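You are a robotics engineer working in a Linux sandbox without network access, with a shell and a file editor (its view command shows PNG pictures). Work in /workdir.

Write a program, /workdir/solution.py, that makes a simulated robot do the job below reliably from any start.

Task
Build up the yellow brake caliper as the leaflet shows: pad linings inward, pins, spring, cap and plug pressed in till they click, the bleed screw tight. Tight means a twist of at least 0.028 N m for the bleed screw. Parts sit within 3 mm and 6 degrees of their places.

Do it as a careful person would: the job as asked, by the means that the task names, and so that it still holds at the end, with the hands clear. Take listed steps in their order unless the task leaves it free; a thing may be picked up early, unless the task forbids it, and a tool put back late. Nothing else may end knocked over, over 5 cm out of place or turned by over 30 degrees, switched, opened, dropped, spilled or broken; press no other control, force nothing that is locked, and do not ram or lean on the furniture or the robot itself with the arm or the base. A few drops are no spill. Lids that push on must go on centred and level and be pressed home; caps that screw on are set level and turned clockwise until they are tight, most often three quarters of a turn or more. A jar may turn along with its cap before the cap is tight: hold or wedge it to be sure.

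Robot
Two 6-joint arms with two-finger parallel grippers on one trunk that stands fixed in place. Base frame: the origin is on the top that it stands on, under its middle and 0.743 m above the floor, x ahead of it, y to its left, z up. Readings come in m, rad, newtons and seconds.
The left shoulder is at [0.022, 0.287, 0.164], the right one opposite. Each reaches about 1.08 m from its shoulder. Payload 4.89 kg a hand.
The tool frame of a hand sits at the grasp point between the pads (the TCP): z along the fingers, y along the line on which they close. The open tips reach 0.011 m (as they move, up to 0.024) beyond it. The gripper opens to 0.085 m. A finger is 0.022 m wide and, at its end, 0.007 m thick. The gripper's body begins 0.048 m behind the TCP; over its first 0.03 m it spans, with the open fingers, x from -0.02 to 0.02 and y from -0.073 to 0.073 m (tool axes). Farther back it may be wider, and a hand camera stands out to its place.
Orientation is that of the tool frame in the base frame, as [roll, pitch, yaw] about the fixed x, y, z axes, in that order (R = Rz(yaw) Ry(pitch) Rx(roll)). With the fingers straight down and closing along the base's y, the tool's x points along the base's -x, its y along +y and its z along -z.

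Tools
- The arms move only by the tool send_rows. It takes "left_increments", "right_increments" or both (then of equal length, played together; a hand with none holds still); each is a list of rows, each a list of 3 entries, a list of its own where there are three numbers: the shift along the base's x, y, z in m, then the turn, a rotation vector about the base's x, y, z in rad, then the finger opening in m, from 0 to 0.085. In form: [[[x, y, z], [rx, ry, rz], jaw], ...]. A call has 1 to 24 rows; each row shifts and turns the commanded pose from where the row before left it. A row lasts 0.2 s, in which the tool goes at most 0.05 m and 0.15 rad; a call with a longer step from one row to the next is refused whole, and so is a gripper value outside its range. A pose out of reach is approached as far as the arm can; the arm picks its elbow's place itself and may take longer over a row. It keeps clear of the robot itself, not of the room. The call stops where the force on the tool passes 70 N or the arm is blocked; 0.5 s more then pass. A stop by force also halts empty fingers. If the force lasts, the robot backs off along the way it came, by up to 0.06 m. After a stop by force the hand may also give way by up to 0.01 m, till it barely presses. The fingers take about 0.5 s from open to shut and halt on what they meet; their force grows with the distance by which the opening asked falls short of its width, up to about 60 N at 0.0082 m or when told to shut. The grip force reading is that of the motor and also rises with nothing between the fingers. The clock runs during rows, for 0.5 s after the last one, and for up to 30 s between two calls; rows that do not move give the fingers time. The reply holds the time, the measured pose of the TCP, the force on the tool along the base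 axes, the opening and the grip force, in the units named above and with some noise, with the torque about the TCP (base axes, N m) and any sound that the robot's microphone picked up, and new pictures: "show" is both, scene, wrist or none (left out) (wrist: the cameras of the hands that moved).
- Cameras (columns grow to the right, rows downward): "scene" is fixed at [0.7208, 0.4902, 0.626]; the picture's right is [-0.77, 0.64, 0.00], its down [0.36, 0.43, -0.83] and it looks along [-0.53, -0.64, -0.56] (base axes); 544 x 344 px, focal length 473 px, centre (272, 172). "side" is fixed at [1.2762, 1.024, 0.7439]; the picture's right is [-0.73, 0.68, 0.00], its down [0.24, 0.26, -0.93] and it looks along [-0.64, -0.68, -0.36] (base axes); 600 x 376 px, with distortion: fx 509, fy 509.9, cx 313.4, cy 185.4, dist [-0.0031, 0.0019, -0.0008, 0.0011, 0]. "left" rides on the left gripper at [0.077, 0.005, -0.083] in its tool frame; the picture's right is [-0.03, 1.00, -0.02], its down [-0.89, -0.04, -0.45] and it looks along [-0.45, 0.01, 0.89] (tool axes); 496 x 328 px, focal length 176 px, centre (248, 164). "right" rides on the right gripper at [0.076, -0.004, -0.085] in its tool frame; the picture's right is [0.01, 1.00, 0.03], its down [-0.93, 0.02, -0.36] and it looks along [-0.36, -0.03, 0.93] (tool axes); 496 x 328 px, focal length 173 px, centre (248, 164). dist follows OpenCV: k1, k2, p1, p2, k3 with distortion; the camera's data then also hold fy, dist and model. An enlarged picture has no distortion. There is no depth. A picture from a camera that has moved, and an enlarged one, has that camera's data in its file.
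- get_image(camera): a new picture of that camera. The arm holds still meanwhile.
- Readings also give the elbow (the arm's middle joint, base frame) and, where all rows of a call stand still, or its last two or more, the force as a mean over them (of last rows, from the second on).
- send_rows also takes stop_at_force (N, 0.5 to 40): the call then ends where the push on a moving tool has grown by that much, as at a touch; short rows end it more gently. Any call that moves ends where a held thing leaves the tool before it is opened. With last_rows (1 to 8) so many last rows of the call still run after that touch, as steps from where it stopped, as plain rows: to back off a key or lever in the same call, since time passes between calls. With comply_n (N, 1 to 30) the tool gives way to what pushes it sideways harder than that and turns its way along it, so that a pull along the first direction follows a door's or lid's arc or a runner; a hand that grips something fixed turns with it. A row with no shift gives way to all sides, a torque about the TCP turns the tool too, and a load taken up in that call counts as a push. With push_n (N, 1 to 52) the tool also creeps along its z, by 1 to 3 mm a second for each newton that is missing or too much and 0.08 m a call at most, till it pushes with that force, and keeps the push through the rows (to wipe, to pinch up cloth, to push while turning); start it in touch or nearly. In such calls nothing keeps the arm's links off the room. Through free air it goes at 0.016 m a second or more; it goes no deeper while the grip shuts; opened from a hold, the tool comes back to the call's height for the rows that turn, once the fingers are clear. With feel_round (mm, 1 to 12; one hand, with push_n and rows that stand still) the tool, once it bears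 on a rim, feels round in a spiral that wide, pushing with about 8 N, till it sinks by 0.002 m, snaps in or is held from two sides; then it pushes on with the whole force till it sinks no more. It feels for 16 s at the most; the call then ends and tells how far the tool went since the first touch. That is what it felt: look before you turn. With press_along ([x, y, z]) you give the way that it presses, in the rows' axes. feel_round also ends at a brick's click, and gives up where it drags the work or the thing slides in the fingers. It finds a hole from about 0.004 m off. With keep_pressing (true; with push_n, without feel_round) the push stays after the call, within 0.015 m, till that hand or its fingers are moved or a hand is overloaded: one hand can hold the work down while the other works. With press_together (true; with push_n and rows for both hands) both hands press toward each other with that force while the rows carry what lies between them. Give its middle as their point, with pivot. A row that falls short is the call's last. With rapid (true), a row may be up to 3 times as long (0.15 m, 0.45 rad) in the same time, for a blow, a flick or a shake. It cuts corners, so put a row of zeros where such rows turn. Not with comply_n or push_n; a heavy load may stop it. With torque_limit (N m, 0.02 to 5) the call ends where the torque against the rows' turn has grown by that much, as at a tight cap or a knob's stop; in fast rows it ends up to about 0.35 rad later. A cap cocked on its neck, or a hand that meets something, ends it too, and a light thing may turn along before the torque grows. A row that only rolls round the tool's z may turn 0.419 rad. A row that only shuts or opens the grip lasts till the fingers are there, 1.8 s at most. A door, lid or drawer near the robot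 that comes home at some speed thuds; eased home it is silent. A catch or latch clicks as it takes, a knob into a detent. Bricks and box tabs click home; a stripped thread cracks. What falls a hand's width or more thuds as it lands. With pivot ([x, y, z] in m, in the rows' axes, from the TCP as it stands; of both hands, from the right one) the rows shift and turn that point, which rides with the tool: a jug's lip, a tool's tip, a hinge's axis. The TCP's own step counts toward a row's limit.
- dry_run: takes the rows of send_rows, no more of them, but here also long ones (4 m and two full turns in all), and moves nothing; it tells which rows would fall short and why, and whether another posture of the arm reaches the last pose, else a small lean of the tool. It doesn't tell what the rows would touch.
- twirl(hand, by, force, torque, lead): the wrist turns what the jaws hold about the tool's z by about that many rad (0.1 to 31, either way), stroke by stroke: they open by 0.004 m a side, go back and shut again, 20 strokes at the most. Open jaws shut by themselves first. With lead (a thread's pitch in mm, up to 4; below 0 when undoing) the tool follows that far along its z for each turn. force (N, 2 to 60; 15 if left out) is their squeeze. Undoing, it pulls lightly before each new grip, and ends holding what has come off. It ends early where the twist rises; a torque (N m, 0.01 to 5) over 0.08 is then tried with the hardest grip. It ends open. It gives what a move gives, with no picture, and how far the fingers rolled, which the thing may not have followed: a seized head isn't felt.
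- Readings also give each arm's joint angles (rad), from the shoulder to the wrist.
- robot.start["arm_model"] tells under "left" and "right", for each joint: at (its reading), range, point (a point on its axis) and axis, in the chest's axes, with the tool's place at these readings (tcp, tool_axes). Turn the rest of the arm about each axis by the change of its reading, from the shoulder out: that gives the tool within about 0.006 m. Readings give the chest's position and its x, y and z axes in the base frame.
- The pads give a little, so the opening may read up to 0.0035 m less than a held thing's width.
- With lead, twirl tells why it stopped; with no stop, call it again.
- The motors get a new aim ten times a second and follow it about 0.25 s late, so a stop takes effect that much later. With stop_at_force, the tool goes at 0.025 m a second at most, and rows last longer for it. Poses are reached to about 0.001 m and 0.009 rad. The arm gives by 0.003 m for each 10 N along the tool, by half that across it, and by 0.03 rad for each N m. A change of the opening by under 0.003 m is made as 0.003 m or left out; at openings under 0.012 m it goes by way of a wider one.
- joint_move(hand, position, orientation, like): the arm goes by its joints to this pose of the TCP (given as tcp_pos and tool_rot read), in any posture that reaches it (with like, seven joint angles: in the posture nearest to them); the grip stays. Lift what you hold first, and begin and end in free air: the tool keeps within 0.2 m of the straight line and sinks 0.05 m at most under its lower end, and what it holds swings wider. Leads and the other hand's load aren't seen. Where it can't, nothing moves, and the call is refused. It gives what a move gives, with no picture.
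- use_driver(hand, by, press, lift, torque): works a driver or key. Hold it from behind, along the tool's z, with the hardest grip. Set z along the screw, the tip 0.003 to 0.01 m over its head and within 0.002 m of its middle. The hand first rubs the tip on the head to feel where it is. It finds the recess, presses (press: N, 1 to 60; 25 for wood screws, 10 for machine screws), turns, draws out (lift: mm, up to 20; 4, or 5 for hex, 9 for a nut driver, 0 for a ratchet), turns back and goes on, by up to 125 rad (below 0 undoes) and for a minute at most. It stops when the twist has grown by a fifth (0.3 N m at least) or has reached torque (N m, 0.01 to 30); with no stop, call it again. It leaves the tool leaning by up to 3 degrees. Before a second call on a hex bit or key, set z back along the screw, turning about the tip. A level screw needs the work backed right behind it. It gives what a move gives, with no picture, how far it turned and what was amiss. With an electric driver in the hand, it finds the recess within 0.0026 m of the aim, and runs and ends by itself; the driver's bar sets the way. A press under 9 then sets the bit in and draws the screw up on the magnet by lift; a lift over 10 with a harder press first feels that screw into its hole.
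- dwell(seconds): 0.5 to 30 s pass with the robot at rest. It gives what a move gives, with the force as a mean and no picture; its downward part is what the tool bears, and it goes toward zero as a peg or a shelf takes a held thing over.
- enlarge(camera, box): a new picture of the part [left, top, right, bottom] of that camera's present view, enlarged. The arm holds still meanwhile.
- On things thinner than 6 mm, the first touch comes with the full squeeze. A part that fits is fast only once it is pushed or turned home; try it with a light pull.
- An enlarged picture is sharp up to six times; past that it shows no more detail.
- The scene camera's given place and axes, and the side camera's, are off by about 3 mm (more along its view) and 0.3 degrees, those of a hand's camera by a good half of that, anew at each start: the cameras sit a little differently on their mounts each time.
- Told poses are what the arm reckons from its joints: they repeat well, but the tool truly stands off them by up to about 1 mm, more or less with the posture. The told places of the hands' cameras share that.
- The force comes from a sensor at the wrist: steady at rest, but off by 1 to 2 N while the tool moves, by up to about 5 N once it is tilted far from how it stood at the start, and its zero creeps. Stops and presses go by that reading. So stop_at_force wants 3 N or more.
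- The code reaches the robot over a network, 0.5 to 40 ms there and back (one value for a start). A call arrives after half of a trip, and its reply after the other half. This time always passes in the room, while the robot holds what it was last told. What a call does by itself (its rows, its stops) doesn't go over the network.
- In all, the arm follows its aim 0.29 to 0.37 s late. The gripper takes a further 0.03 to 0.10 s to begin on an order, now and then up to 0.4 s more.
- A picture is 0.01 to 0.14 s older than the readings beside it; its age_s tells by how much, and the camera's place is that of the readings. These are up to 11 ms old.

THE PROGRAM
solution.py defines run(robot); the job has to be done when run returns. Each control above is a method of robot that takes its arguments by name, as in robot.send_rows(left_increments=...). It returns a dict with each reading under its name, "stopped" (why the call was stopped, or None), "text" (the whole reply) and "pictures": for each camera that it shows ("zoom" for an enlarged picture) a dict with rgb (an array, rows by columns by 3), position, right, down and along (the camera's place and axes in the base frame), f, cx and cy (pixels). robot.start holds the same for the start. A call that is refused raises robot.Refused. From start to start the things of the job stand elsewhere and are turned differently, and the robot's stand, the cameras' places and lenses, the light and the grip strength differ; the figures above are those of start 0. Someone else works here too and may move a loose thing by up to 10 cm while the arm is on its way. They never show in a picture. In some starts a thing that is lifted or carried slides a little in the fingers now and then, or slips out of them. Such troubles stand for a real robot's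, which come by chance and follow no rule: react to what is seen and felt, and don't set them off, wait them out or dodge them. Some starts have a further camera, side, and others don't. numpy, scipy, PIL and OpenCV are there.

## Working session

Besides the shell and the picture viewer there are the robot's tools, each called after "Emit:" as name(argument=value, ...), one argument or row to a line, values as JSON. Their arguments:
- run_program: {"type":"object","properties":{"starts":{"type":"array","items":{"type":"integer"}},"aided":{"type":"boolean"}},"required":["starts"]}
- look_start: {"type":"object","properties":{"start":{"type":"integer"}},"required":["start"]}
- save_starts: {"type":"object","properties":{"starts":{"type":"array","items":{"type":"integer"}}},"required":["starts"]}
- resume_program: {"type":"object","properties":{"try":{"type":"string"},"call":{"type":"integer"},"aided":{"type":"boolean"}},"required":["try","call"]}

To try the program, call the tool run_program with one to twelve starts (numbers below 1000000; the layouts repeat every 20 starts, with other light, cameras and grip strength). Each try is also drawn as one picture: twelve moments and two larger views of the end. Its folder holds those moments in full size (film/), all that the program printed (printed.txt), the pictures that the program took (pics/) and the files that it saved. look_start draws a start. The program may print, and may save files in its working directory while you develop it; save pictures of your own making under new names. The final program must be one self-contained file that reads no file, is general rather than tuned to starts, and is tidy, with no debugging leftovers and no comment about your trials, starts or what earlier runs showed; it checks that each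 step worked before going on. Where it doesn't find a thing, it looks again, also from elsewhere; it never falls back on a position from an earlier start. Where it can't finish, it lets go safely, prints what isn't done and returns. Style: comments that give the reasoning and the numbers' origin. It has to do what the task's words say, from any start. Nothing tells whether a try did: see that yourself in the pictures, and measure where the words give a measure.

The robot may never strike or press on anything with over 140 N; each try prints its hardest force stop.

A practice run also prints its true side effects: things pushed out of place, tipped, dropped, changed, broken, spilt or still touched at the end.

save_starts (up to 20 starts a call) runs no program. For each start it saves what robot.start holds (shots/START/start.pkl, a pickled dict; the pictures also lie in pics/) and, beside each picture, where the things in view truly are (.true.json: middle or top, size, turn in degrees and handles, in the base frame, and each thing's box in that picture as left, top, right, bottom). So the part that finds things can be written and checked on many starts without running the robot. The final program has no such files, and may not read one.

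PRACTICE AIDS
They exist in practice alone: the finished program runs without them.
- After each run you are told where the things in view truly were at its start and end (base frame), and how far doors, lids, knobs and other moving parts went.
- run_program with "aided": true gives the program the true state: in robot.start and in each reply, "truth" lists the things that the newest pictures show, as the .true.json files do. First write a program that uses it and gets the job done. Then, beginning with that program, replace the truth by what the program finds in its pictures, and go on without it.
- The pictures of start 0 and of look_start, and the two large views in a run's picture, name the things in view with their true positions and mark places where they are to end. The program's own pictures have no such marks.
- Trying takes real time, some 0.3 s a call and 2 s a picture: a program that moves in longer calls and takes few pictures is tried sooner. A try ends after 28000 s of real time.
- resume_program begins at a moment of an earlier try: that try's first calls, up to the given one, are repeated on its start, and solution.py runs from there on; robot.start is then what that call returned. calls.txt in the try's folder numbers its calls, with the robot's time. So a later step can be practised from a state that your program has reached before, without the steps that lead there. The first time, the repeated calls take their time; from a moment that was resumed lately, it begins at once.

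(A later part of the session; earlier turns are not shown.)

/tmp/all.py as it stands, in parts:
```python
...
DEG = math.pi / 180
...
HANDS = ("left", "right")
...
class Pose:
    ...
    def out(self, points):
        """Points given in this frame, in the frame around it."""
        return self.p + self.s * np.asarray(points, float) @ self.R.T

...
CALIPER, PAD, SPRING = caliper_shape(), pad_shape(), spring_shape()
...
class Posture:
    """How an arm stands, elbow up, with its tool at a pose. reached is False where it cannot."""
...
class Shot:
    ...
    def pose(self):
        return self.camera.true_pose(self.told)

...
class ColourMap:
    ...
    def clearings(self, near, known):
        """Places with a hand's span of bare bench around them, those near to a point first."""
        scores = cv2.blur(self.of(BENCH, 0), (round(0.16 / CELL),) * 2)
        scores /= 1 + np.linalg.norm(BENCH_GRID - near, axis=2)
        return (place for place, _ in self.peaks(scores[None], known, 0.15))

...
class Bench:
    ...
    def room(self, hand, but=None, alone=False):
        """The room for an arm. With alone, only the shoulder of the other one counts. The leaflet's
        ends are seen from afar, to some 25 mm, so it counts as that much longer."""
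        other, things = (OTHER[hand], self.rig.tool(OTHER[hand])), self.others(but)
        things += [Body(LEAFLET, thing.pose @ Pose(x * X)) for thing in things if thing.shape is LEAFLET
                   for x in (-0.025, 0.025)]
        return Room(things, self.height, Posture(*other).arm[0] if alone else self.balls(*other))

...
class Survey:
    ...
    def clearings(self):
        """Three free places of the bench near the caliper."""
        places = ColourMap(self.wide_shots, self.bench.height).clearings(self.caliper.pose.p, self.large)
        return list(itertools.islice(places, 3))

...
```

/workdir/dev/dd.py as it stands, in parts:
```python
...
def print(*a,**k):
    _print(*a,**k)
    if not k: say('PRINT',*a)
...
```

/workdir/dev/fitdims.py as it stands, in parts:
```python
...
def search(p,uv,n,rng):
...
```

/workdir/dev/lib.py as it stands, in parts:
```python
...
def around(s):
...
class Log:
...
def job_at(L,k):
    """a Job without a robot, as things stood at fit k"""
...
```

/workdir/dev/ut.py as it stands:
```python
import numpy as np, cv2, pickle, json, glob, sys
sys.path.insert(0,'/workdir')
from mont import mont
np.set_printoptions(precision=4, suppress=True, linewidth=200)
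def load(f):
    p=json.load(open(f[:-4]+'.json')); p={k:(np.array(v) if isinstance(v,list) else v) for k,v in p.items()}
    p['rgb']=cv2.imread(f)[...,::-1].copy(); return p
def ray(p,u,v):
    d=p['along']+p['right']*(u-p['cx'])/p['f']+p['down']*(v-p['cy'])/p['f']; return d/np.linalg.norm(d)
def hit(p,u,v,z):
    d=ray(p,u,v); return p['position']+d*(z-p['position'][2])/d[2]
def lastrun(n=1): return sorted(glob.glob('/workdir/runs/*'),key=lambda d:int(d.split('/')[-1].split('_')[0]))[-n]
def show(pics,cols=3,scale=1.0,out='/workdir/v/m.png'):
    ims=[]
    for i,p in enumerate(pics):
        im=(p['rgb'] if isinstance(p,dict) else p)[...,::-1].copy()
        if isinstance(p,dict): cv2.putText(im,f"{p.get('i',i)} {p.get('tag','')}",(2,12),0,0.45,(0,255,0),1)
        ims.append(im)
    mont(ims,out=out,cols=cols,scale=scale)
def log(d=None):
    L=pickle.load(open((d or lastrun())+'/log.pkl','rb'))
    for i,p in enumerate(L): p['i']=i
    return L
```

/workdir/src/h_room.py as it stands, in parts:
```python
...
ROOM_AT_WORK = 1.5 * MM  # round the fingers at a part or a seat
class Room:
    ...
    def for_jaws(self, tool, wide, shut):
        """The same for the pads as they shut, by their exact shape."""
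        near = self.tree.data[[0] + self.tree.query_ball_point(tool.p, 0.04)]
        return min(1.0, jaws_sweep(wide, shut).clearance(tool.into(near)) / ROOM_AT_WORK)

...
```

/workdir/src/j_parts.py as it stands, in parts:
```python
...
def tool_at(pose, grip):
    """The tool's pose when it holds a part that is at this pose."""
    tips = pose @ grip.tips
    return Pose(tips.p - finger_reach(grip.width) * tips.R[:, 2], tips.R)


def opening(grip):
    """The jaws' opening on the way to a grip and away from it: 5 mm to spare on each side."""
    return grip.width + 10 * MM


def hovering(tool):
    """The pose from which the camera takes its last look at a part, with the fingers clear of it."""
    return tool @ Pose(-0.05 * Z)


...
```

Emit:
run_program(
  starts=[61,62,68,74,75,76,64,67],
)

```text
start 61: the program ran to its end; ended at 1520 s after 839 calls; force stops 0; side effects: bc pad0 on the floor; picture: runs/050_start61/film.png
truly, at the start (base frame, m): caliper pad middle [0.505, -0.252, 0.044], turned 100.0 degrees; caliper pad middle [0.437, -0.264, 0.044], turned 100.0 degrees; pad pin middle [0.455, 0.154, 0.026], turned 91.0 degrees; pad pin middle [0.455, 0.203, 0.026], turned 91.0 degrees; pad spring middle [0.358, -0.312, 0.007], turned 87.0 degrees; bleed screw middle [0.404, 0.251, 0.018], turned 59.0 degrees; dust cap middle [0.471, 0.238, 0.021], turned 76.0 degrees; inlet plug middle [0.403, 0.3, 0.015], turned -172.0 degrees; small parts block middle [0.448, 0.227, 0.01], turned 91.0 degrees; pad rack middle [0.471, -0.258, 0.008], turned 100.0 degrees; leaflet middle [0.209, 0.017, 0.129], turned 96.0 degrees
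truly, at the end (base frame, m): caliper pad middle [0.753, -0.503, -0.739], turned -16.0 degrees; caliper pad middle [0.437, -0.264, 0.044], turned 100.0 degrees; pad pin middle [0.455, 0.154, 0.026], turned 91.0 degrees; pad pin middle [0.455, 0.203, 0.026], turned 91.0 degrees; pad spring middle [0.358, -0.312, 0.007], turned 87.0 degrees; bleed screw middle [0.404, 0.251, 0.018], turned 59.0 degrees; dust cap middle [0.471, 0.238, 0.021], turned 76.0 degrees; inlet plug middle [0.403, 0.3, 0.015], turned -172.0 degrees
back pad: DROP 2/10 [ 0.512 -0.256  0.174]
back pad: it was not found
back pad: it is no longer where it was seen
back pad: neither hand has room to take it
back pad: it was not found
FAILED the back pad could not be put in
real 2166 s, cpu 946, 406 pictures, 241 MB

start 62: the program ran to its end; ended at 275 s after 165 calls; force stops 0; side effects: bc pad0 was dropped, not set down; picture: runs/050_start62/film.png
truly, at the start (base frame, m): caliper pad middle [0.452, -0.355, 0.044], turned 127.0 degrees; caliper pad middle [0.399, -0.395, 0.044], turned 127.0 degrees; pad pin middle [0.564, 0.041, 0.026], turned 125.0 degrees; pad pin middle [0.537, 0.08, 0.026], turned 125.0 degrees; pad spring middle [0.376, -0.259, 0.008], turned 113.0 degrees; bleed screw middle [0.47, 0.092, 0.019], turned 55.0 degrees; dust cap middle [0.506, 0.131, 0.021], turned 46.0 degrees; inlet plug middle [0.443, 0.131, 0.016], turned 153.0 degrees; pad rack middle [0.426, -0.375, 0.009], turned 127.0 degrees; small parts block middle [0.519, 0.097, 0.011], turned 125.0 degrees; leaflet middle [0.175, -0.053, 0.12], turned 88.0 degrees
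truly, at the end (base frame, m): caliper pad middle [0.488, -0.295, 0.004], turned 118.0 degrees; caliper pad middle [0.399, -0.395, 0.044], turned 127.0 degrees; pad pin middle [0.564, 0.041, 0.026], turned 125.0 degrees; pad pin middle [0.537, 0.08, 0.026], turned 125.0 degrees; pad spring middle [0.376, -0.259, 0.008], turned 113.0 degrees; bleed screw middle [0.47, 0.092, 0.019], turned 55.0 degrees; dust cap middle [0.506, 0.131, 0.021], turned 46.0 degrees; inlet plug middle [0.443, 0.131, 0.016], turned 153.0 degrees
back pad: DROP 4/12 [ 0.442 -0.328  0.234]
back pad: neither hand has room to take it
back pad: neither hand has room to take it
back pad: neither hand has room to take it
FAILED the back pad could not be put in
real 613 s, cpu 190, 94 pictures, 212 MB

start 68: the program ran to its end; ended at 849 s after 530 calls; force stops 0; side effects: none; picture: runs/050_start68/film.png
truly, at the start (base frame, m): caliper pad middle [0.505, -0.363, 0.05], turned 139.0 degrees; caliper pad middle [0.46, -0.415, 0.05], turned 139.0 degrees; pad pin middle [0.516, 0.032, 0.032], turned 74.0 degrees; pad pin middle [0.529, 0.08, 0.032], turned 74.0 degrees; pad spring middle [0.301, -0.373, 0.013], turned 84.0 degrees; bleed screw middle [0.494, 0.141, 0.024], turned 89.0 degrees; dust cap middle [0.578, 0.101, 0.026], turned -30.0 degrees; inlet plug middle [0.507, 0.189, 0.021], turned 172.0 degrees; leaflet middle [0.279, -0.018, 0.141], turned 84.0 degrees; small parts block middle [0.53, 0.105, 0.016], turned 74.0 degrees; pad rack middle [0.483, -0.389, 0.014], turned 139.0 degrees
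truly, at the end (base frame, m): caliper pad middle [0.605, -0.27, 0.007], turned -90.0 degrees; caliper pad middle [0.46, -0.415, 0.05], turned 139.0 degrees; pad pin middle [0.516, 0.032, 0.032], turned 74.0 degrees; pad pin middle [0.529, 0.08, 0.032], turned 74.0 degrees; pad spring middle [0.301, -0.373, 0.013], turned 84.0 degrees; bleed screw middle [0.494, 0.141, 0.024], turned 89.0 degrees; dust cap middle [0.578, 0.101, 0.026], turned -30.0 degrees; inlet plug middle [0.507, 0.189, 0.021], turned 172.0 degrees
back pad: DROP 3/10 [ 0.496 -0.339  0.188]
back pad: it is no longer where it was seen
FAILED the back pad could not be put in
real 1299 s, cpu 477, 219 pictures, 230 MB

start 74: the program ran to its end; ended at 179 s after 137 calls; force stops 0; side effects: none; picture: runs/050_start74/film.png
truly, at the start (base frame, m): caliper pad middle [0.523, -0.248, 0.049], turned 66.0 degrees; caliper pad middle [0.462, -0.221, 0.049], turned 66.0 degrees; pad pin middle [0.419, 0.177, 0.031], turned 60.0 degrees; pad pin middle [0.443, 0.218, 0.031], turned 60.0 degrees; pad spring middle [0.378, -0.22, 0.013], turned 101.0 degrees; bleed screw middle [0.424, 0.284, 0.023], turned -19.0 degrees; dust cap middle [0.494, 0.238, 0.026], turned 46.0 degrees; inlet plug middle [0.448, 0.325, 0.021], turned 86.0 degrees; pad rack middle [0.493, -0.235, 0.014], turned 66.0 degrees; small parts block middle [0.45, 0.242, 0.016], turned 60.0 degrees
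truly, at the end (base frame, m): caliper pad middle [0.523, -0.248, 0.049], turned 66.0 degrees; caliper pad middle [0.45, -0.027, 0.068], turned 93.0 degrees; pad pin middle [0.419, 0.177, 0.031], turned 60.0 degrees; pad pin middle [0.443, 0.218, 0.031], turned 60.0 degrees; pad spring middle [0.355, -0.202, 0.013], turned 108.0 degrees; bleed screw middle [0.424, 0.284, 0.023], turned -19.0 degrees; dust cap middle [0.494, 0.238, 0.026], turned 46.0 degrees; inlet plug middle [0.448, 0.325, 0.021], turned 86.0 degrees
back pad: DROP 6/9 [ 0.467 -0.095  0.21 ]
real 315 s, cpu 61, 60 pictures, 206 MB

start 75: the program ran to its end; ended at 1259 s after 696 calls; force stops 0; side effects: none; picture: runs/050_start75/film.png
truly, at the start (base frame, m): caliper pad middle [0.393, -0.305, 0.05], turned 78.0 degrees; caliper pad middle [0.327, -0.29, 0.05], turned 78.0 degrees; pad pin middle [0.404, 0.104, 0.032], turned 60.0 degrees; pad pin middle [0.428, 0.146, 0.032], turned 60.0 degrees; pad spring middle [0.227, -0.276, 0.013], turned 74.0 degrees; bleed screw middle [0.41, 0.213, 0.024], turned 74.0 degrees; dust cap middle [0.462, 0.183, 0.027], turned -84.0 degrees; inlet plug middle [0.434, 0.255, 0.021], turned -110.0 degrees; small parts block middle [0.436, 0.17, 0.016], turned 60.0 degrees; pad rack middle [0.36, -0.298, 0.014], turned 78.0 degrees; leaflet middle [0.208, 0.006, 0.127], turned 89.0 degrees
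truly, at the end (base frame, m): caliper pad middle [0.39, -0.319, 0.05], turned 78.0 degrees; caliper pad middle [0.419, -0.252, 0.022], turned -10.0 degrees; pad pin middle [0.404, 0.104, 0.032], turned 60.0 degrees; pad pin middle [0.428, 0.146, 0.032], turned 60.0 degrees; pad spring middle [0.227, -0.276, 0.013], turned 74.0 degrees; bleed screw middle [0.41, 0.213, 0.024], turned 74.0 degrees; dust cap middle [0.462, 0.183, 0.027], turned -84.0 degrees; inlet plug middle [0.434, 0.255, 0.021], turned -110.0 degrees
back pad: DROP 7/11 [ 0.379 -0.178  0.239]
back pad: it was not found
back pad: it was not found
back pad: it was not found
FAILED the back pad could not be put in
real 1907 s, cpu 831, 365 pictures, 236 MB

start 76: the program ran to its end; ended at 139 s after 92 calls; force stops 0; side effects: none; picture: runs/050_start76/film.png
truly, at the start (base frame, m): caliper pad middle [0.461, -0.414, 0.044], turned 76.0 degrees; caliper pad middle [0.394, -0.397, 0.044], turned 76.0 degrees; pad pin middle [0.508, 0.031, 0.026], turned 62.0 degrees; pad pin middle [0.531, 0.074, 0.026], turned 62.0 degrees; pad spring middle [0.293, -0.36, 0.007], turned 102.0 degrees; bleed screw middle [0.51, 0.142, 0.018], turned -51.0 degrees; dust cap middle [0.555, 0.09, 0.021], turned 157.0 degrees; inlet plug middle [0.534, 0.185, 0.015], turned 0.0 degrees; small parts block middle [0.537, 0.099, 0.01], turned 62.0 degrees; pad rack middle [0.428, -0.406, 0.008], turned 76.0 degrees; leaflet middle [0.217, -0.005, 0.129], turned 75.0 degrees
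truly, at the end (base frame, m): caliper pad middle [0.532, -0.307, 0.001], turned 67.0 degrees; caliper pad middle [0.394, -0.398, 0.044], turned 74.0 degrees; pad pin middle [0.508, 0.031, 0.026], turned 62.0 degrees; pad pin middle [0.531, 0.074, 0.026], turned 62.0 degrees; pad spring middle [0.293, -0.36, 0.007], turned 102.0 degrees; bleed screw middle [0.51, 0.142, 0.018], turned -51.0 degrees; dust cap middle [0.555, 0.09, 0.021], turned 157.0 degrees; inlet plug middle [0.534, 0.185, 0.015], turned 0.0 degrees
back pad: DROP 8/12 [ 0.483 -0.226  0.21 ]
back pad: neither hand has room to take it
back pad: neither hand has room to take it
back pad: neither hand has room to take it
FAILED the back pad could not be put in
real 324 s, cpu 79, 54 pictures, 209 MB

start 64: the program ran to its end; ended at 571 s after 317 calls; force stops 0; side effects: none; picture: runs/050_start64/film.png
truly, at the start (base frame, m): caliper pad middle [0.182, -0.267, 0.045], turned -98.0 degrees; caliper pad middle [0.116, -0.258, 0.045], turned -98.0 degrees; pad pin middle [0.095, 0.166, 0.028], turned 97.0 degrees; pad pin middle [0.089, 0.213, 0.028], turned 97.0 degrees; pad spring middle [0.03, -0.254, 0.009], turned 91.0 degrees; dust cap middle [0.128, 0.26, 0.022], turned 99.0 degrees; inlet plug middle [0.029, 0.301, 0.017], turned -125.0 degrees; pad rack middle [0.149, -0.263, 0.01], turned 82.0 degrees
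truly, at the end (base frame, m): caliper pad middle [0.133, -0.165, 0.003], turned -180.0 degrees; caliper pad middle [0.116, -0.258, 0.045], turned -98.0 degrees; pad pin middle [0.095, 0.166, 0.028], turned 97.0 degrees; pad pin middle [0.089, 0.213, 0.028], turned 97.0 degrees; pad spring middle [0.03, -0.254, 0.009], turned 91.0 degrees; dust cap middle [0.128, 0.26, 0.022], turned 99.0 degrees; inlet plug middle [0.029, 0.301, 0.017], turned -125.0 degrees
back pad: DROP 11/25 [ 0.163 -0.176  0.193]
back pad: neither hand has room to take it
back pad: neither hand has room to take it
back pad: neither hand has room to take it
FAILED the back pad could not be put in
real 996 s, cpu 326, 156 pictures, 231 MB

start 67: the program ran to its end; ended at 240 s after 185 calls; force stops 0; side effects: none; picture: runs/050_start67/film.png
truly, at the start (base frame, m): caliper pad middle [0.51, -0.217, 0.042], turned 116.0 degrees; caliper pad middle [0.449, -0.247, 0.042], turned 116.0 degrees; pad pin middle [0.307, 0.134, 0.024], turned 126.0 degrees; pad pin middle [0.279, 0.173, 0.024], turned 126.0 degrees; pad spring middle [0.312, -0.215, 0.005], turned 114.0 degrees; bleed screw middle [0.21, 0.183, 0.016], turned -77.0 degrees; dust cap middle [0.265, 0.249, 0.019], turned -33.0 degrees; inlet plug middle [0.181, 0.222, 0.013], turned -127.0 degrees; pad rack middle [0.48, -0.232, 0.006], turned 116.0 degrees; leaflet middle [0.178, -0.265, 0.121], turned 125.0 degrees; small parts block middle [0.259, 0.189, 0.008], turned 126.0 degrees
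truly, at the end (base frame, m): caliper pad middle [0.328, -0.04, 0.061], turned 131.0 degrees; caliper pad middle [0.453, -0.256, 0.042], turned 104.0 degrees; pad pin middle [0.307, 0.134, 0.024], turned 126.0 degrees; pad pin middle [0.279, 0.173, 0.024], turned 126.0 degrees; pad spring middle [0.312, -0.215, 0.005], turned 114.0 degrees; bleed screw middle [0.21, 0.183, 0.016], turned -77.0 degrees; dust cap middle [0.265, 0.249, 0.019], turned -33.0 degrees; inlet plug middle [0.181, 0.222, 0.013], turned -127.0 degrees
back pad: DROP 5/11 [ 0.428 -0.14   0.189]
back pad: the fingers missed it
back pad: the fingers missed it
real 445 s, cpu 97, 68 pictures, 256 MB
```

```bash
cd /workdir && for f in runs/*/printed.txt; do if ! grep -q DROP $f && grep -q "left the tool\|slipped out" $f; then echo "$(dirname $f | cut -d/ -f2): $(grep 'left the tool\|slipped out' $f | sed 's/: the held.*//' | tr '\n' '|') $(grep -c Stopped $f)"; fi; done; ls -d runs/* | wc -l; grep "PLAN\|PRINT\|FALLEN" runs/050_start68/trace.txt | cut -c1-170
```

```text
029_start55: front pad: stopped in row 5 (left hand)| 0
033_start60: spring: stopped in row 2 (left hand)| 1
036_start78: back pad: stopped in row 5 (right hand)|first pin: stopped in row 5 (right hand)| 0
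040_start92: back pad: stopped in row 5 (right hand)|second pin: stopped in row 8 (right hand)| 1
043_start106: first pin: stopped in row 5 (left hand)|second pin: stopped in row 5 (left hand)| 0
043_start110: front pad: stopped in row 9 (left hand)| 0
045_start123: spring: stopped in row 5 (left hand)| 0
045_start125: front pad: stopped in row 5 (right hand)| 0
046_start129: front pad: stopped in row 5 (left hand)| 0
049_start207: first pin: stopped in row 9 (left hand)| 1
049_start208: second pin: stopped in row 8 (right hand)| 0
229
  11.0 PLAN back pad right   lean 0 cost 0.00 short 0.000 [[-0.19, 0.42, 0.1, 0.53], [0.3, 0.47, 0.12, 1.95]]
  59.1 PRINT back pad: DROP 3/10 [ 0.496 -0.339  0.188]
 105.2 FALLEN back pad [238.6, -363.7, 11.1] [-93.8, 16.5, 83.3] s1.036 m0.13 fit 129
 138.8 FALLEN back pad [571.7, -253.7, 15.7] [86.3, -1.0, 159.4] s1.038 m0.79 fit 216
 138.8 PLAN back pad right  REST lean 86 cost 1.45 short inf [[-0.02, 0.51, 0.02, -2.8], [0.03, 0.53, 0.02, 0.03]]
 200.2 FALLEN back pad [640.0, -234.7, 24.6] [84.6, 15.2, 175.5] s1.038 m0.33 fit 305
 221.7 FALLEN back pad [420.0, -445.3, 38.0] [122.0, 6.4, -36.9] s1.038 m0.22 fit 392
 240.9 FALLEN back pad [605.5, -306.9, 11.4] [90.0, -0.0, -0.3] s1.038 m0.71 fit 467
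 240.9 PLAN back pad right  REST lean 90 cost 1.45 short inf [[0.03, 0.53, 0.02, 0.04], [0.03, 0.53, 0.02, 0.03]]
 292.9 FALLEN back pad [639.5, -308.2, 11.1] [90.0, 0.0, -2.7] s1.038 m0.20 fit 556
 314.1 FALLEN back pad [605.2, -307.9, 11.0] [90.0, -0.0, -0.4] s1.038 m0.74 fit 631
 314.1 PLAN back pad right  REST lean 90 cost 1.45 short inf [[0.03, 0.53, 0.02, 0.04], [0.03, 0.53, 0.02, 0.03]]
 326.1 PRINT back pad: it is no longer where it was seen
 344.2 FALLEN back pad [477.5, -405.6, 10.2] [115.4, 0.8, -40.9] s1.038 m0.16 fit 720
 363.5 FALLEN back pad [513.4, -341.9, 55.6] [87.5, 1.5, 139.6] s1.038 m0.21 fit 807
 381.1 FALLEN back pad [608.7, -238.6, 11.8] [90.0, -0.0, -0.8] s1.038 m0.83 fit 877
 381.1 PLAN back pad right  REST lean 90 cost 1.45 short inf [[0.15, 0.56, 0.02, -2.97], [0.06, 0.55, 0.02, -1.51]]
 433.3 FALLEN back pad [753.6, -318.6, 11.1] [90.0, -0.0, 85.5] s1.038 m0.31 fit 966
 452.8 FALLEN back pad [569.0, -270.5, 11.9] [89.9, 0.1, -90.2] s1.038 m0.81 fit 1041
 452.8 PLAN back pad right  REST lean 90 cost 1.45 short inf [[0.06, 0.55, 0.02, 1.63], [0.03, 0.53, 0.02, 0.03]]
 506.1 FALLEN back pad [472.2, -396.3, 17.6] [114.9, -3.6, -38.6] s1.038 m0.15 fit 1130
 527.4 FALLEN back pad [605.7, -232.4, 11.8] [90.1, 0.0, 179.8] s1.038 m0.53 fit 1217
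 547.9 FALLEN back pad [639.3, -308.1, 11.1] [90.0, 0.0, -2.9] s1.038 m0.24 fit 1299
 571.8 FALLEN back pad [508.9, -381.4, 25.0] [90.0, 0.0, 50.8] s1.038 m0.13 fit 1404
 596.5 FALLEN back pad [568.6, -269.5, 12.7] [91.7, -3.2, -91.0] s1.038 m0.53 fit 1504
 617.2 FALLEN back pad [435.2, -453.0, 33.6] [-118.2, -12.8, 146.9] s1.038 m0.15 fit 1591
 645.9 FALLEN back pad [-3.6, -21.7, 73.1] [-0.0, 0.0, 5.4] s1.038 m0.00 fit 1627
 674.5 FALLEN back pad [568.1, 28.0, 30.6] [90.0, 0.0, 74.4] s1.038 m0.24 fit 1709
 703.6 FALLEN back pad [472.8, -375.1, 44.4] [62.4, -3.2, 141.1] s1.038 m0.23 fit 1796
 721.3 FALLEN back pad [469.1, -435.3, 24.6] [90.0, 0.0, -41.5] s1.038 m0.07 fit 1883
 746.2 FALLEN back pad [784.5, 26.1, -7.7] [92.5, -1.2, 85.6] s1.038 m0.30 fit 1992
 771.4 FALLEN back pad [347.1, 168.9, 42.8] [36.5, -2.1, -94.7] s1.038 m0.07 fit 2074
 799.7 FALLEN back pad [369.5, 194.2, -14.4] [-114.0, -10.0, -4.6] s1.038 m0.10 fit 2157
 799.7 PLAN back pad right  REST lean 90 cost 1.45 short inf [[0.03, 0.53, 0.02, 0.03], [0.06, 0.55, 0.02, 1.63]]
 842.5 PRINT FAILED the back pad could not be put in
 849.4 PRINT real 1299 s, cpu 477, 219 pictures, 230 MB
```

```bash
cd /workdir && python - <<'E'
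import cv2,numpy as np
ims=[cv2.imread(f'runs/050_start{s}/film.png')[600:1000,:640] for s in (62,76,64,75)]
cv2.imwrite('v/m.png',np.vstack([np.hstack(ims[:2]),np.hstack(ims[2:])]))
E
```

```text
(no output)
```

View /workdir/v/m.png

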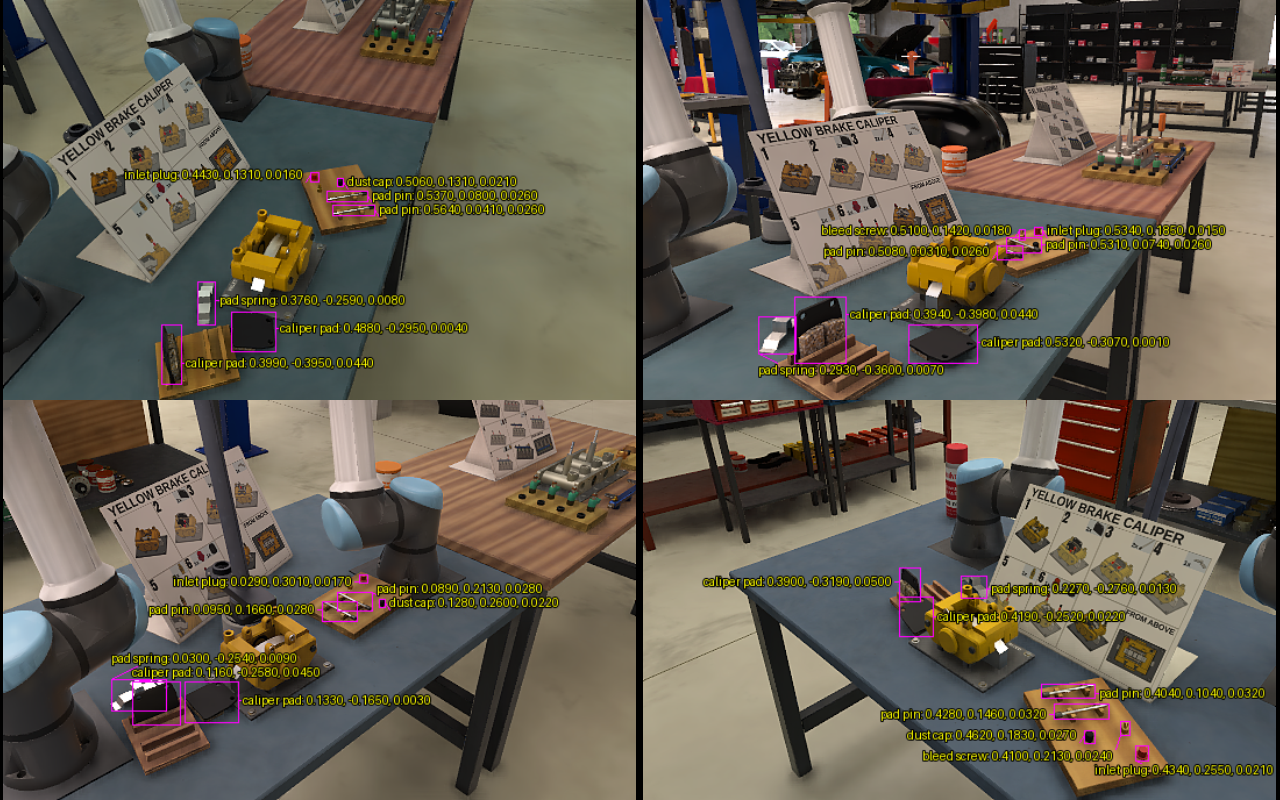

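```bash
cd /workdir/dev && cat > t52.py <<'E'
from lib import *
import re,time
def last_fallen(L):
    R=[]
    for l in open(L.d+'/trace.txt'):
        m=re.search(r'FALLEN back pad.* m(\S+) fit (\d+)',l)
        if m: R.append((float(m[1]),int(m[2])))
    return max(R)[1]
for s,k in ((68,631),(76,None),(62,None),(64,None)):
    L=Log(f'050_start{s}'); k=k or last_fallen(L)
    J,part,b=job_at(L,k); part.pose=b.pose
    print(s,k,b.pose.p.round(4),round(J.bench.height,4),'low',(b.pose.out(PAD.corners)[:,2].min()-J.bench.height).round(4),[c.round(2).tolist() for c in J.survey.clearings()])
    for g in part.kind.grips:
        tl=tool_at(part.pose,g)
        if tl.lean>110*DEG:
            for h in HANDS:
                r=J.bench.room(h,but=part,alone=True)
                v=(r.around(Posture(h,tl),opening(g),ROOM_AT_WORK),r.around(Posture(h,hovering(tl)),opening(g),ROOM_AT_WORK),r.for_jaws(tl,opening(g),g.width))
                if v[0]>-8: print('  ',h,'lean',round(180-tl.lean/DEG),'cost',round(g.cost,2),np.round(v,2))
E
python t52.py
```

```text
68 631 [ 0.6052 -0.3079  0.011 ] -0.0015 low 0.0001 [[0.6, -0.28, -0.0], [0.62, -0.1, -0.0], [0.32, -0.33, -0.0]]
   right lean 65 cost 1.2 [-0.62 -0.36  1.  ]
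   right lean 55 cost 1.15 [-0.73 -0.59  1.  ]
   right lean 45 cost 1.1 [-0.81 -0.67  1.  ]
   left lean 0 cost 1.33 [-1.87 -1.27  1.  ]
   right lean 0 cost 1.33 [-0.06  0.63  1.  ]
   right lean 65 cost 1.2 [-2.36 -1.31  1.  ]
   right lean 55 cost 1.15 [-1.21 -0.59  1.  ]
   right lean 45 cost 1.1 [-0.81 -0.67  1.  ]
   left lean 0 cost 1.33 [-1.87 -1.27  1.  ]
   right lean 0 cost 1.33 [-0.06  0.63  1.  ]
   left lean 0 cost 1.3 [-1.64 -1.11  1.  ]
   left lean 0 cost 1.45 [-0.94 -0.39  1.  ]
   left lean 0 cost 1.45 [-2.37 -1.88  1.  ]
   left lean 0 cost 1.3 [-1.64 -1.11  1.  ]
   right lean 0 cost 1.3 [-0.03  0.66  1.  ]
   left lean 0 cost 1.45 [-0.94 -0.39  1.  ]
   right lean 0 cost 1.45 [0.18 0.9  1.  ]
   left lean 0 cost 1.45 [-2.37 -1.88  1.  ]
   right lean 0 cost 1.45 [-0.24  0.42  1.  ]
76 195 [ 0.5659 -0.3207  0.0061] -0.0065 low 0.0003 [[0.58, -0.34, -0.01], [0.34, -0.23, -0.01], [0.62, -0.1, -0.01]]
   right lean 65 cost 1.2 [-0.75 -0.68  1.  ]
   right lean 55 cost 1.15 [-0.78 -0.73  1.  ]
   right lean 45 cost 1.1 [-0.8  -0.77  1.  ]
   left lean 0 cost 1.33 [-0.93 -0.29  1.  ]
   right lean 0 cost 1.33 [-0.72 -0.68  1.  ]
   right lean 45 cost 1.1 [-0.8  -0.77  1.  ]
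   left lean 0 cost 1.33 [-0.93 -0.29  1.  ]
   right lean 0 cost 1.33 [-0.72 -0.68  1.  ]
   left lean 0 cost 1.3 [-0.72 -0.07  1.  ]
   right lean 0 cost 1.3 [-0.73 -0.67  1.  ]
   left lean 0 cost 1.45 [-1.13 -0.52  1.  ]
   right lean 0 cost 1.45 [-0.68 -0.64  1.  ]
   left lean 0 cost 1.45 [-0.35  0.31  1.  ]
   right lean 0 cost 1.45 [-0.79 -0.7   1.  ]
   left lean 0 cost 1.3 [-0.72 -0.07  1.  ]
   right lean 0 cost 1.3 [-0.73 -0.67  1.  ]
   left lean 0 cost 1.45 [-1.13 -0.52  1.  ]
   right lean 0 cost 1.45 [-0.68 -0.64  1.  ]
   left lean 0 cost 1.45 [-0.35  0.31  1.  ]
   right lean 0 cost 1.45 [-0.79 -0.7   1.  ]
62 300 [ 0.5168 -0.2788  0.0195] -0.0048 low 0.0124 [[0.34, -0.23, -0.0], [0.59, -0.3, -0.0], [0.34, -0.04, -0.0]]
   left lean 65 cost 1.2 [-3.   -5.76  1.  ]
   right lean 65 cost 1.2 [-3.43 -5.76  1.  ]
   left lean 55 cost 1.15 [-3.25 -3.94  1.  ]
   right lean 55 cost 1.15 [-3.5  -3.94  1.  ]
   left lean 45 cost 1.1 [-3.28 -2.31  1.  ]
   right lean 45 cost 1.1 [-3.28 -3.1   1.  ]
   left lean 0 cost 1.33 [-0.42  0.08  1.  ]
   right lean 0 cost 1.33 [-1.94 -1.59  1.  ]
   left lean 65 cost 1.2 [-3.   -5.76  1.  ]
   left lean 55 cost 1.15 [-3.25 -3.94  1.  ]
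   right lean 55 cost 1.15 [-3.5  -3.94  1.  ]
   left lean 45 cost 1.1 [-3.28 -2.31  1.  ]
   right lean 45 cost 1.1 [-3.28 -3.1   1.  ]
   left lean 0 cost 1.33 [-0.42  0.08  1.  ]
   right lean 0 cost 1.33 [-1.94 -1.59  1.  ]
   left lean 0 cost 1.3 [-2.61  0.12  0.85]
   right lean 0 cost 1.3 [-2.61 -1.59  0.85]
   left lean 0 cost 1.45 [-2.89 -0.38  0.92]
   right lean 0 cost 1.45 [-2.89 -1.81  0.92]
   left lean 0 cost 1.45 [-2.74  0.59  0.85]
   right lean 0 cost 1.45 [-2.74 -1.37  0.85]
   left lean 0 cost 1.3 [-2.61  0.12  0.85]
   right lean 0 cost 1.3 [-2.61 -1.59  0.85]
   left lean 0 cost 1.45 [-2.89 -0.38  0.92]
   right lean 0 cost 1.45 [-2.89 -1.81  0.92]
   left lean 0 cost 1.45 [-2.74  0.59  0.85]
   right lean 0 cost 1.45 [-2.74 -1.37  0.85]
64 963 [-0.1081 -0.0756  0.0095] -0.0032 low 0.0008 [[0.24, 0.14, -0.0], [0.27, -0.13, -0.0], [0.23, 0.29, -0.0]]
   left lean 65 cost 1.2 [-2.18 -3.54  1.  ]
   right lean 65 cost 1.2 [-3.21 -3.54  1.  ]
   left lean 55 cost 1.15 [-3.   -3.32  1.  ]
   right lean 55 cost 1.15 [-3.16 -3.32  1.  ]
   left lean 45 cost 1.1 [-3.58 -6.25  1.  ]
   right lean 45 cost 1.1 [-3.93 -6.25  1.  ]
   left lean 0 cost 1.33 [-3.97 -3.69  1.  ]
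   right lean 0 cost 1.33 [-1.56 -1.03  1.  ]
   left lean 65 cost 1.2 [-2.34 -3.54  1.  ]
   left lean 55 cost 1.15 [-3.   -3.32  1.  ]
   left lean 45 cost 1.1 [-3.58 -6.25  1.  ]
   left lean 0 cost 1.33 [-3.97 -3.69  1.  ]
   right lean 0 cost 1.33 [-1.56 -1.03  1.  ]
   left lean 0 cost 1.3 [-3.79 -3.62 -0.23]
   right lean 0 cost 1.3 [-3.73 -1.77 -0.23]
   left lean 0 cost 1.45 [-4.69 -4.16 -2.52]
   right lean 0 cost 1.45 [-4.69 -1.22 -2.52]
   left lean 0 cost 1.45 [-3.44 -5.42  1.  ]
   right lean 0 cost 1.45 [-3.34 -5.42  1.  ]
   left lean 0 cost 1.3 [-3.79 -3.62 -0.23]
   right lean 0 cost 1.3 [-3.73 -1.77 -0.23]
   left lean 0 cost 1.45 [-4.69 -4.16 -2.52]
   right lean 0 cost 1.45 [-4.69  0.65 -2.52]
   left lean 0 cost 1.45 [-3.44 -5.42  1.  ]
   right lean 0 cost 1.45 [-3.34 -5.42  1.  ]
```

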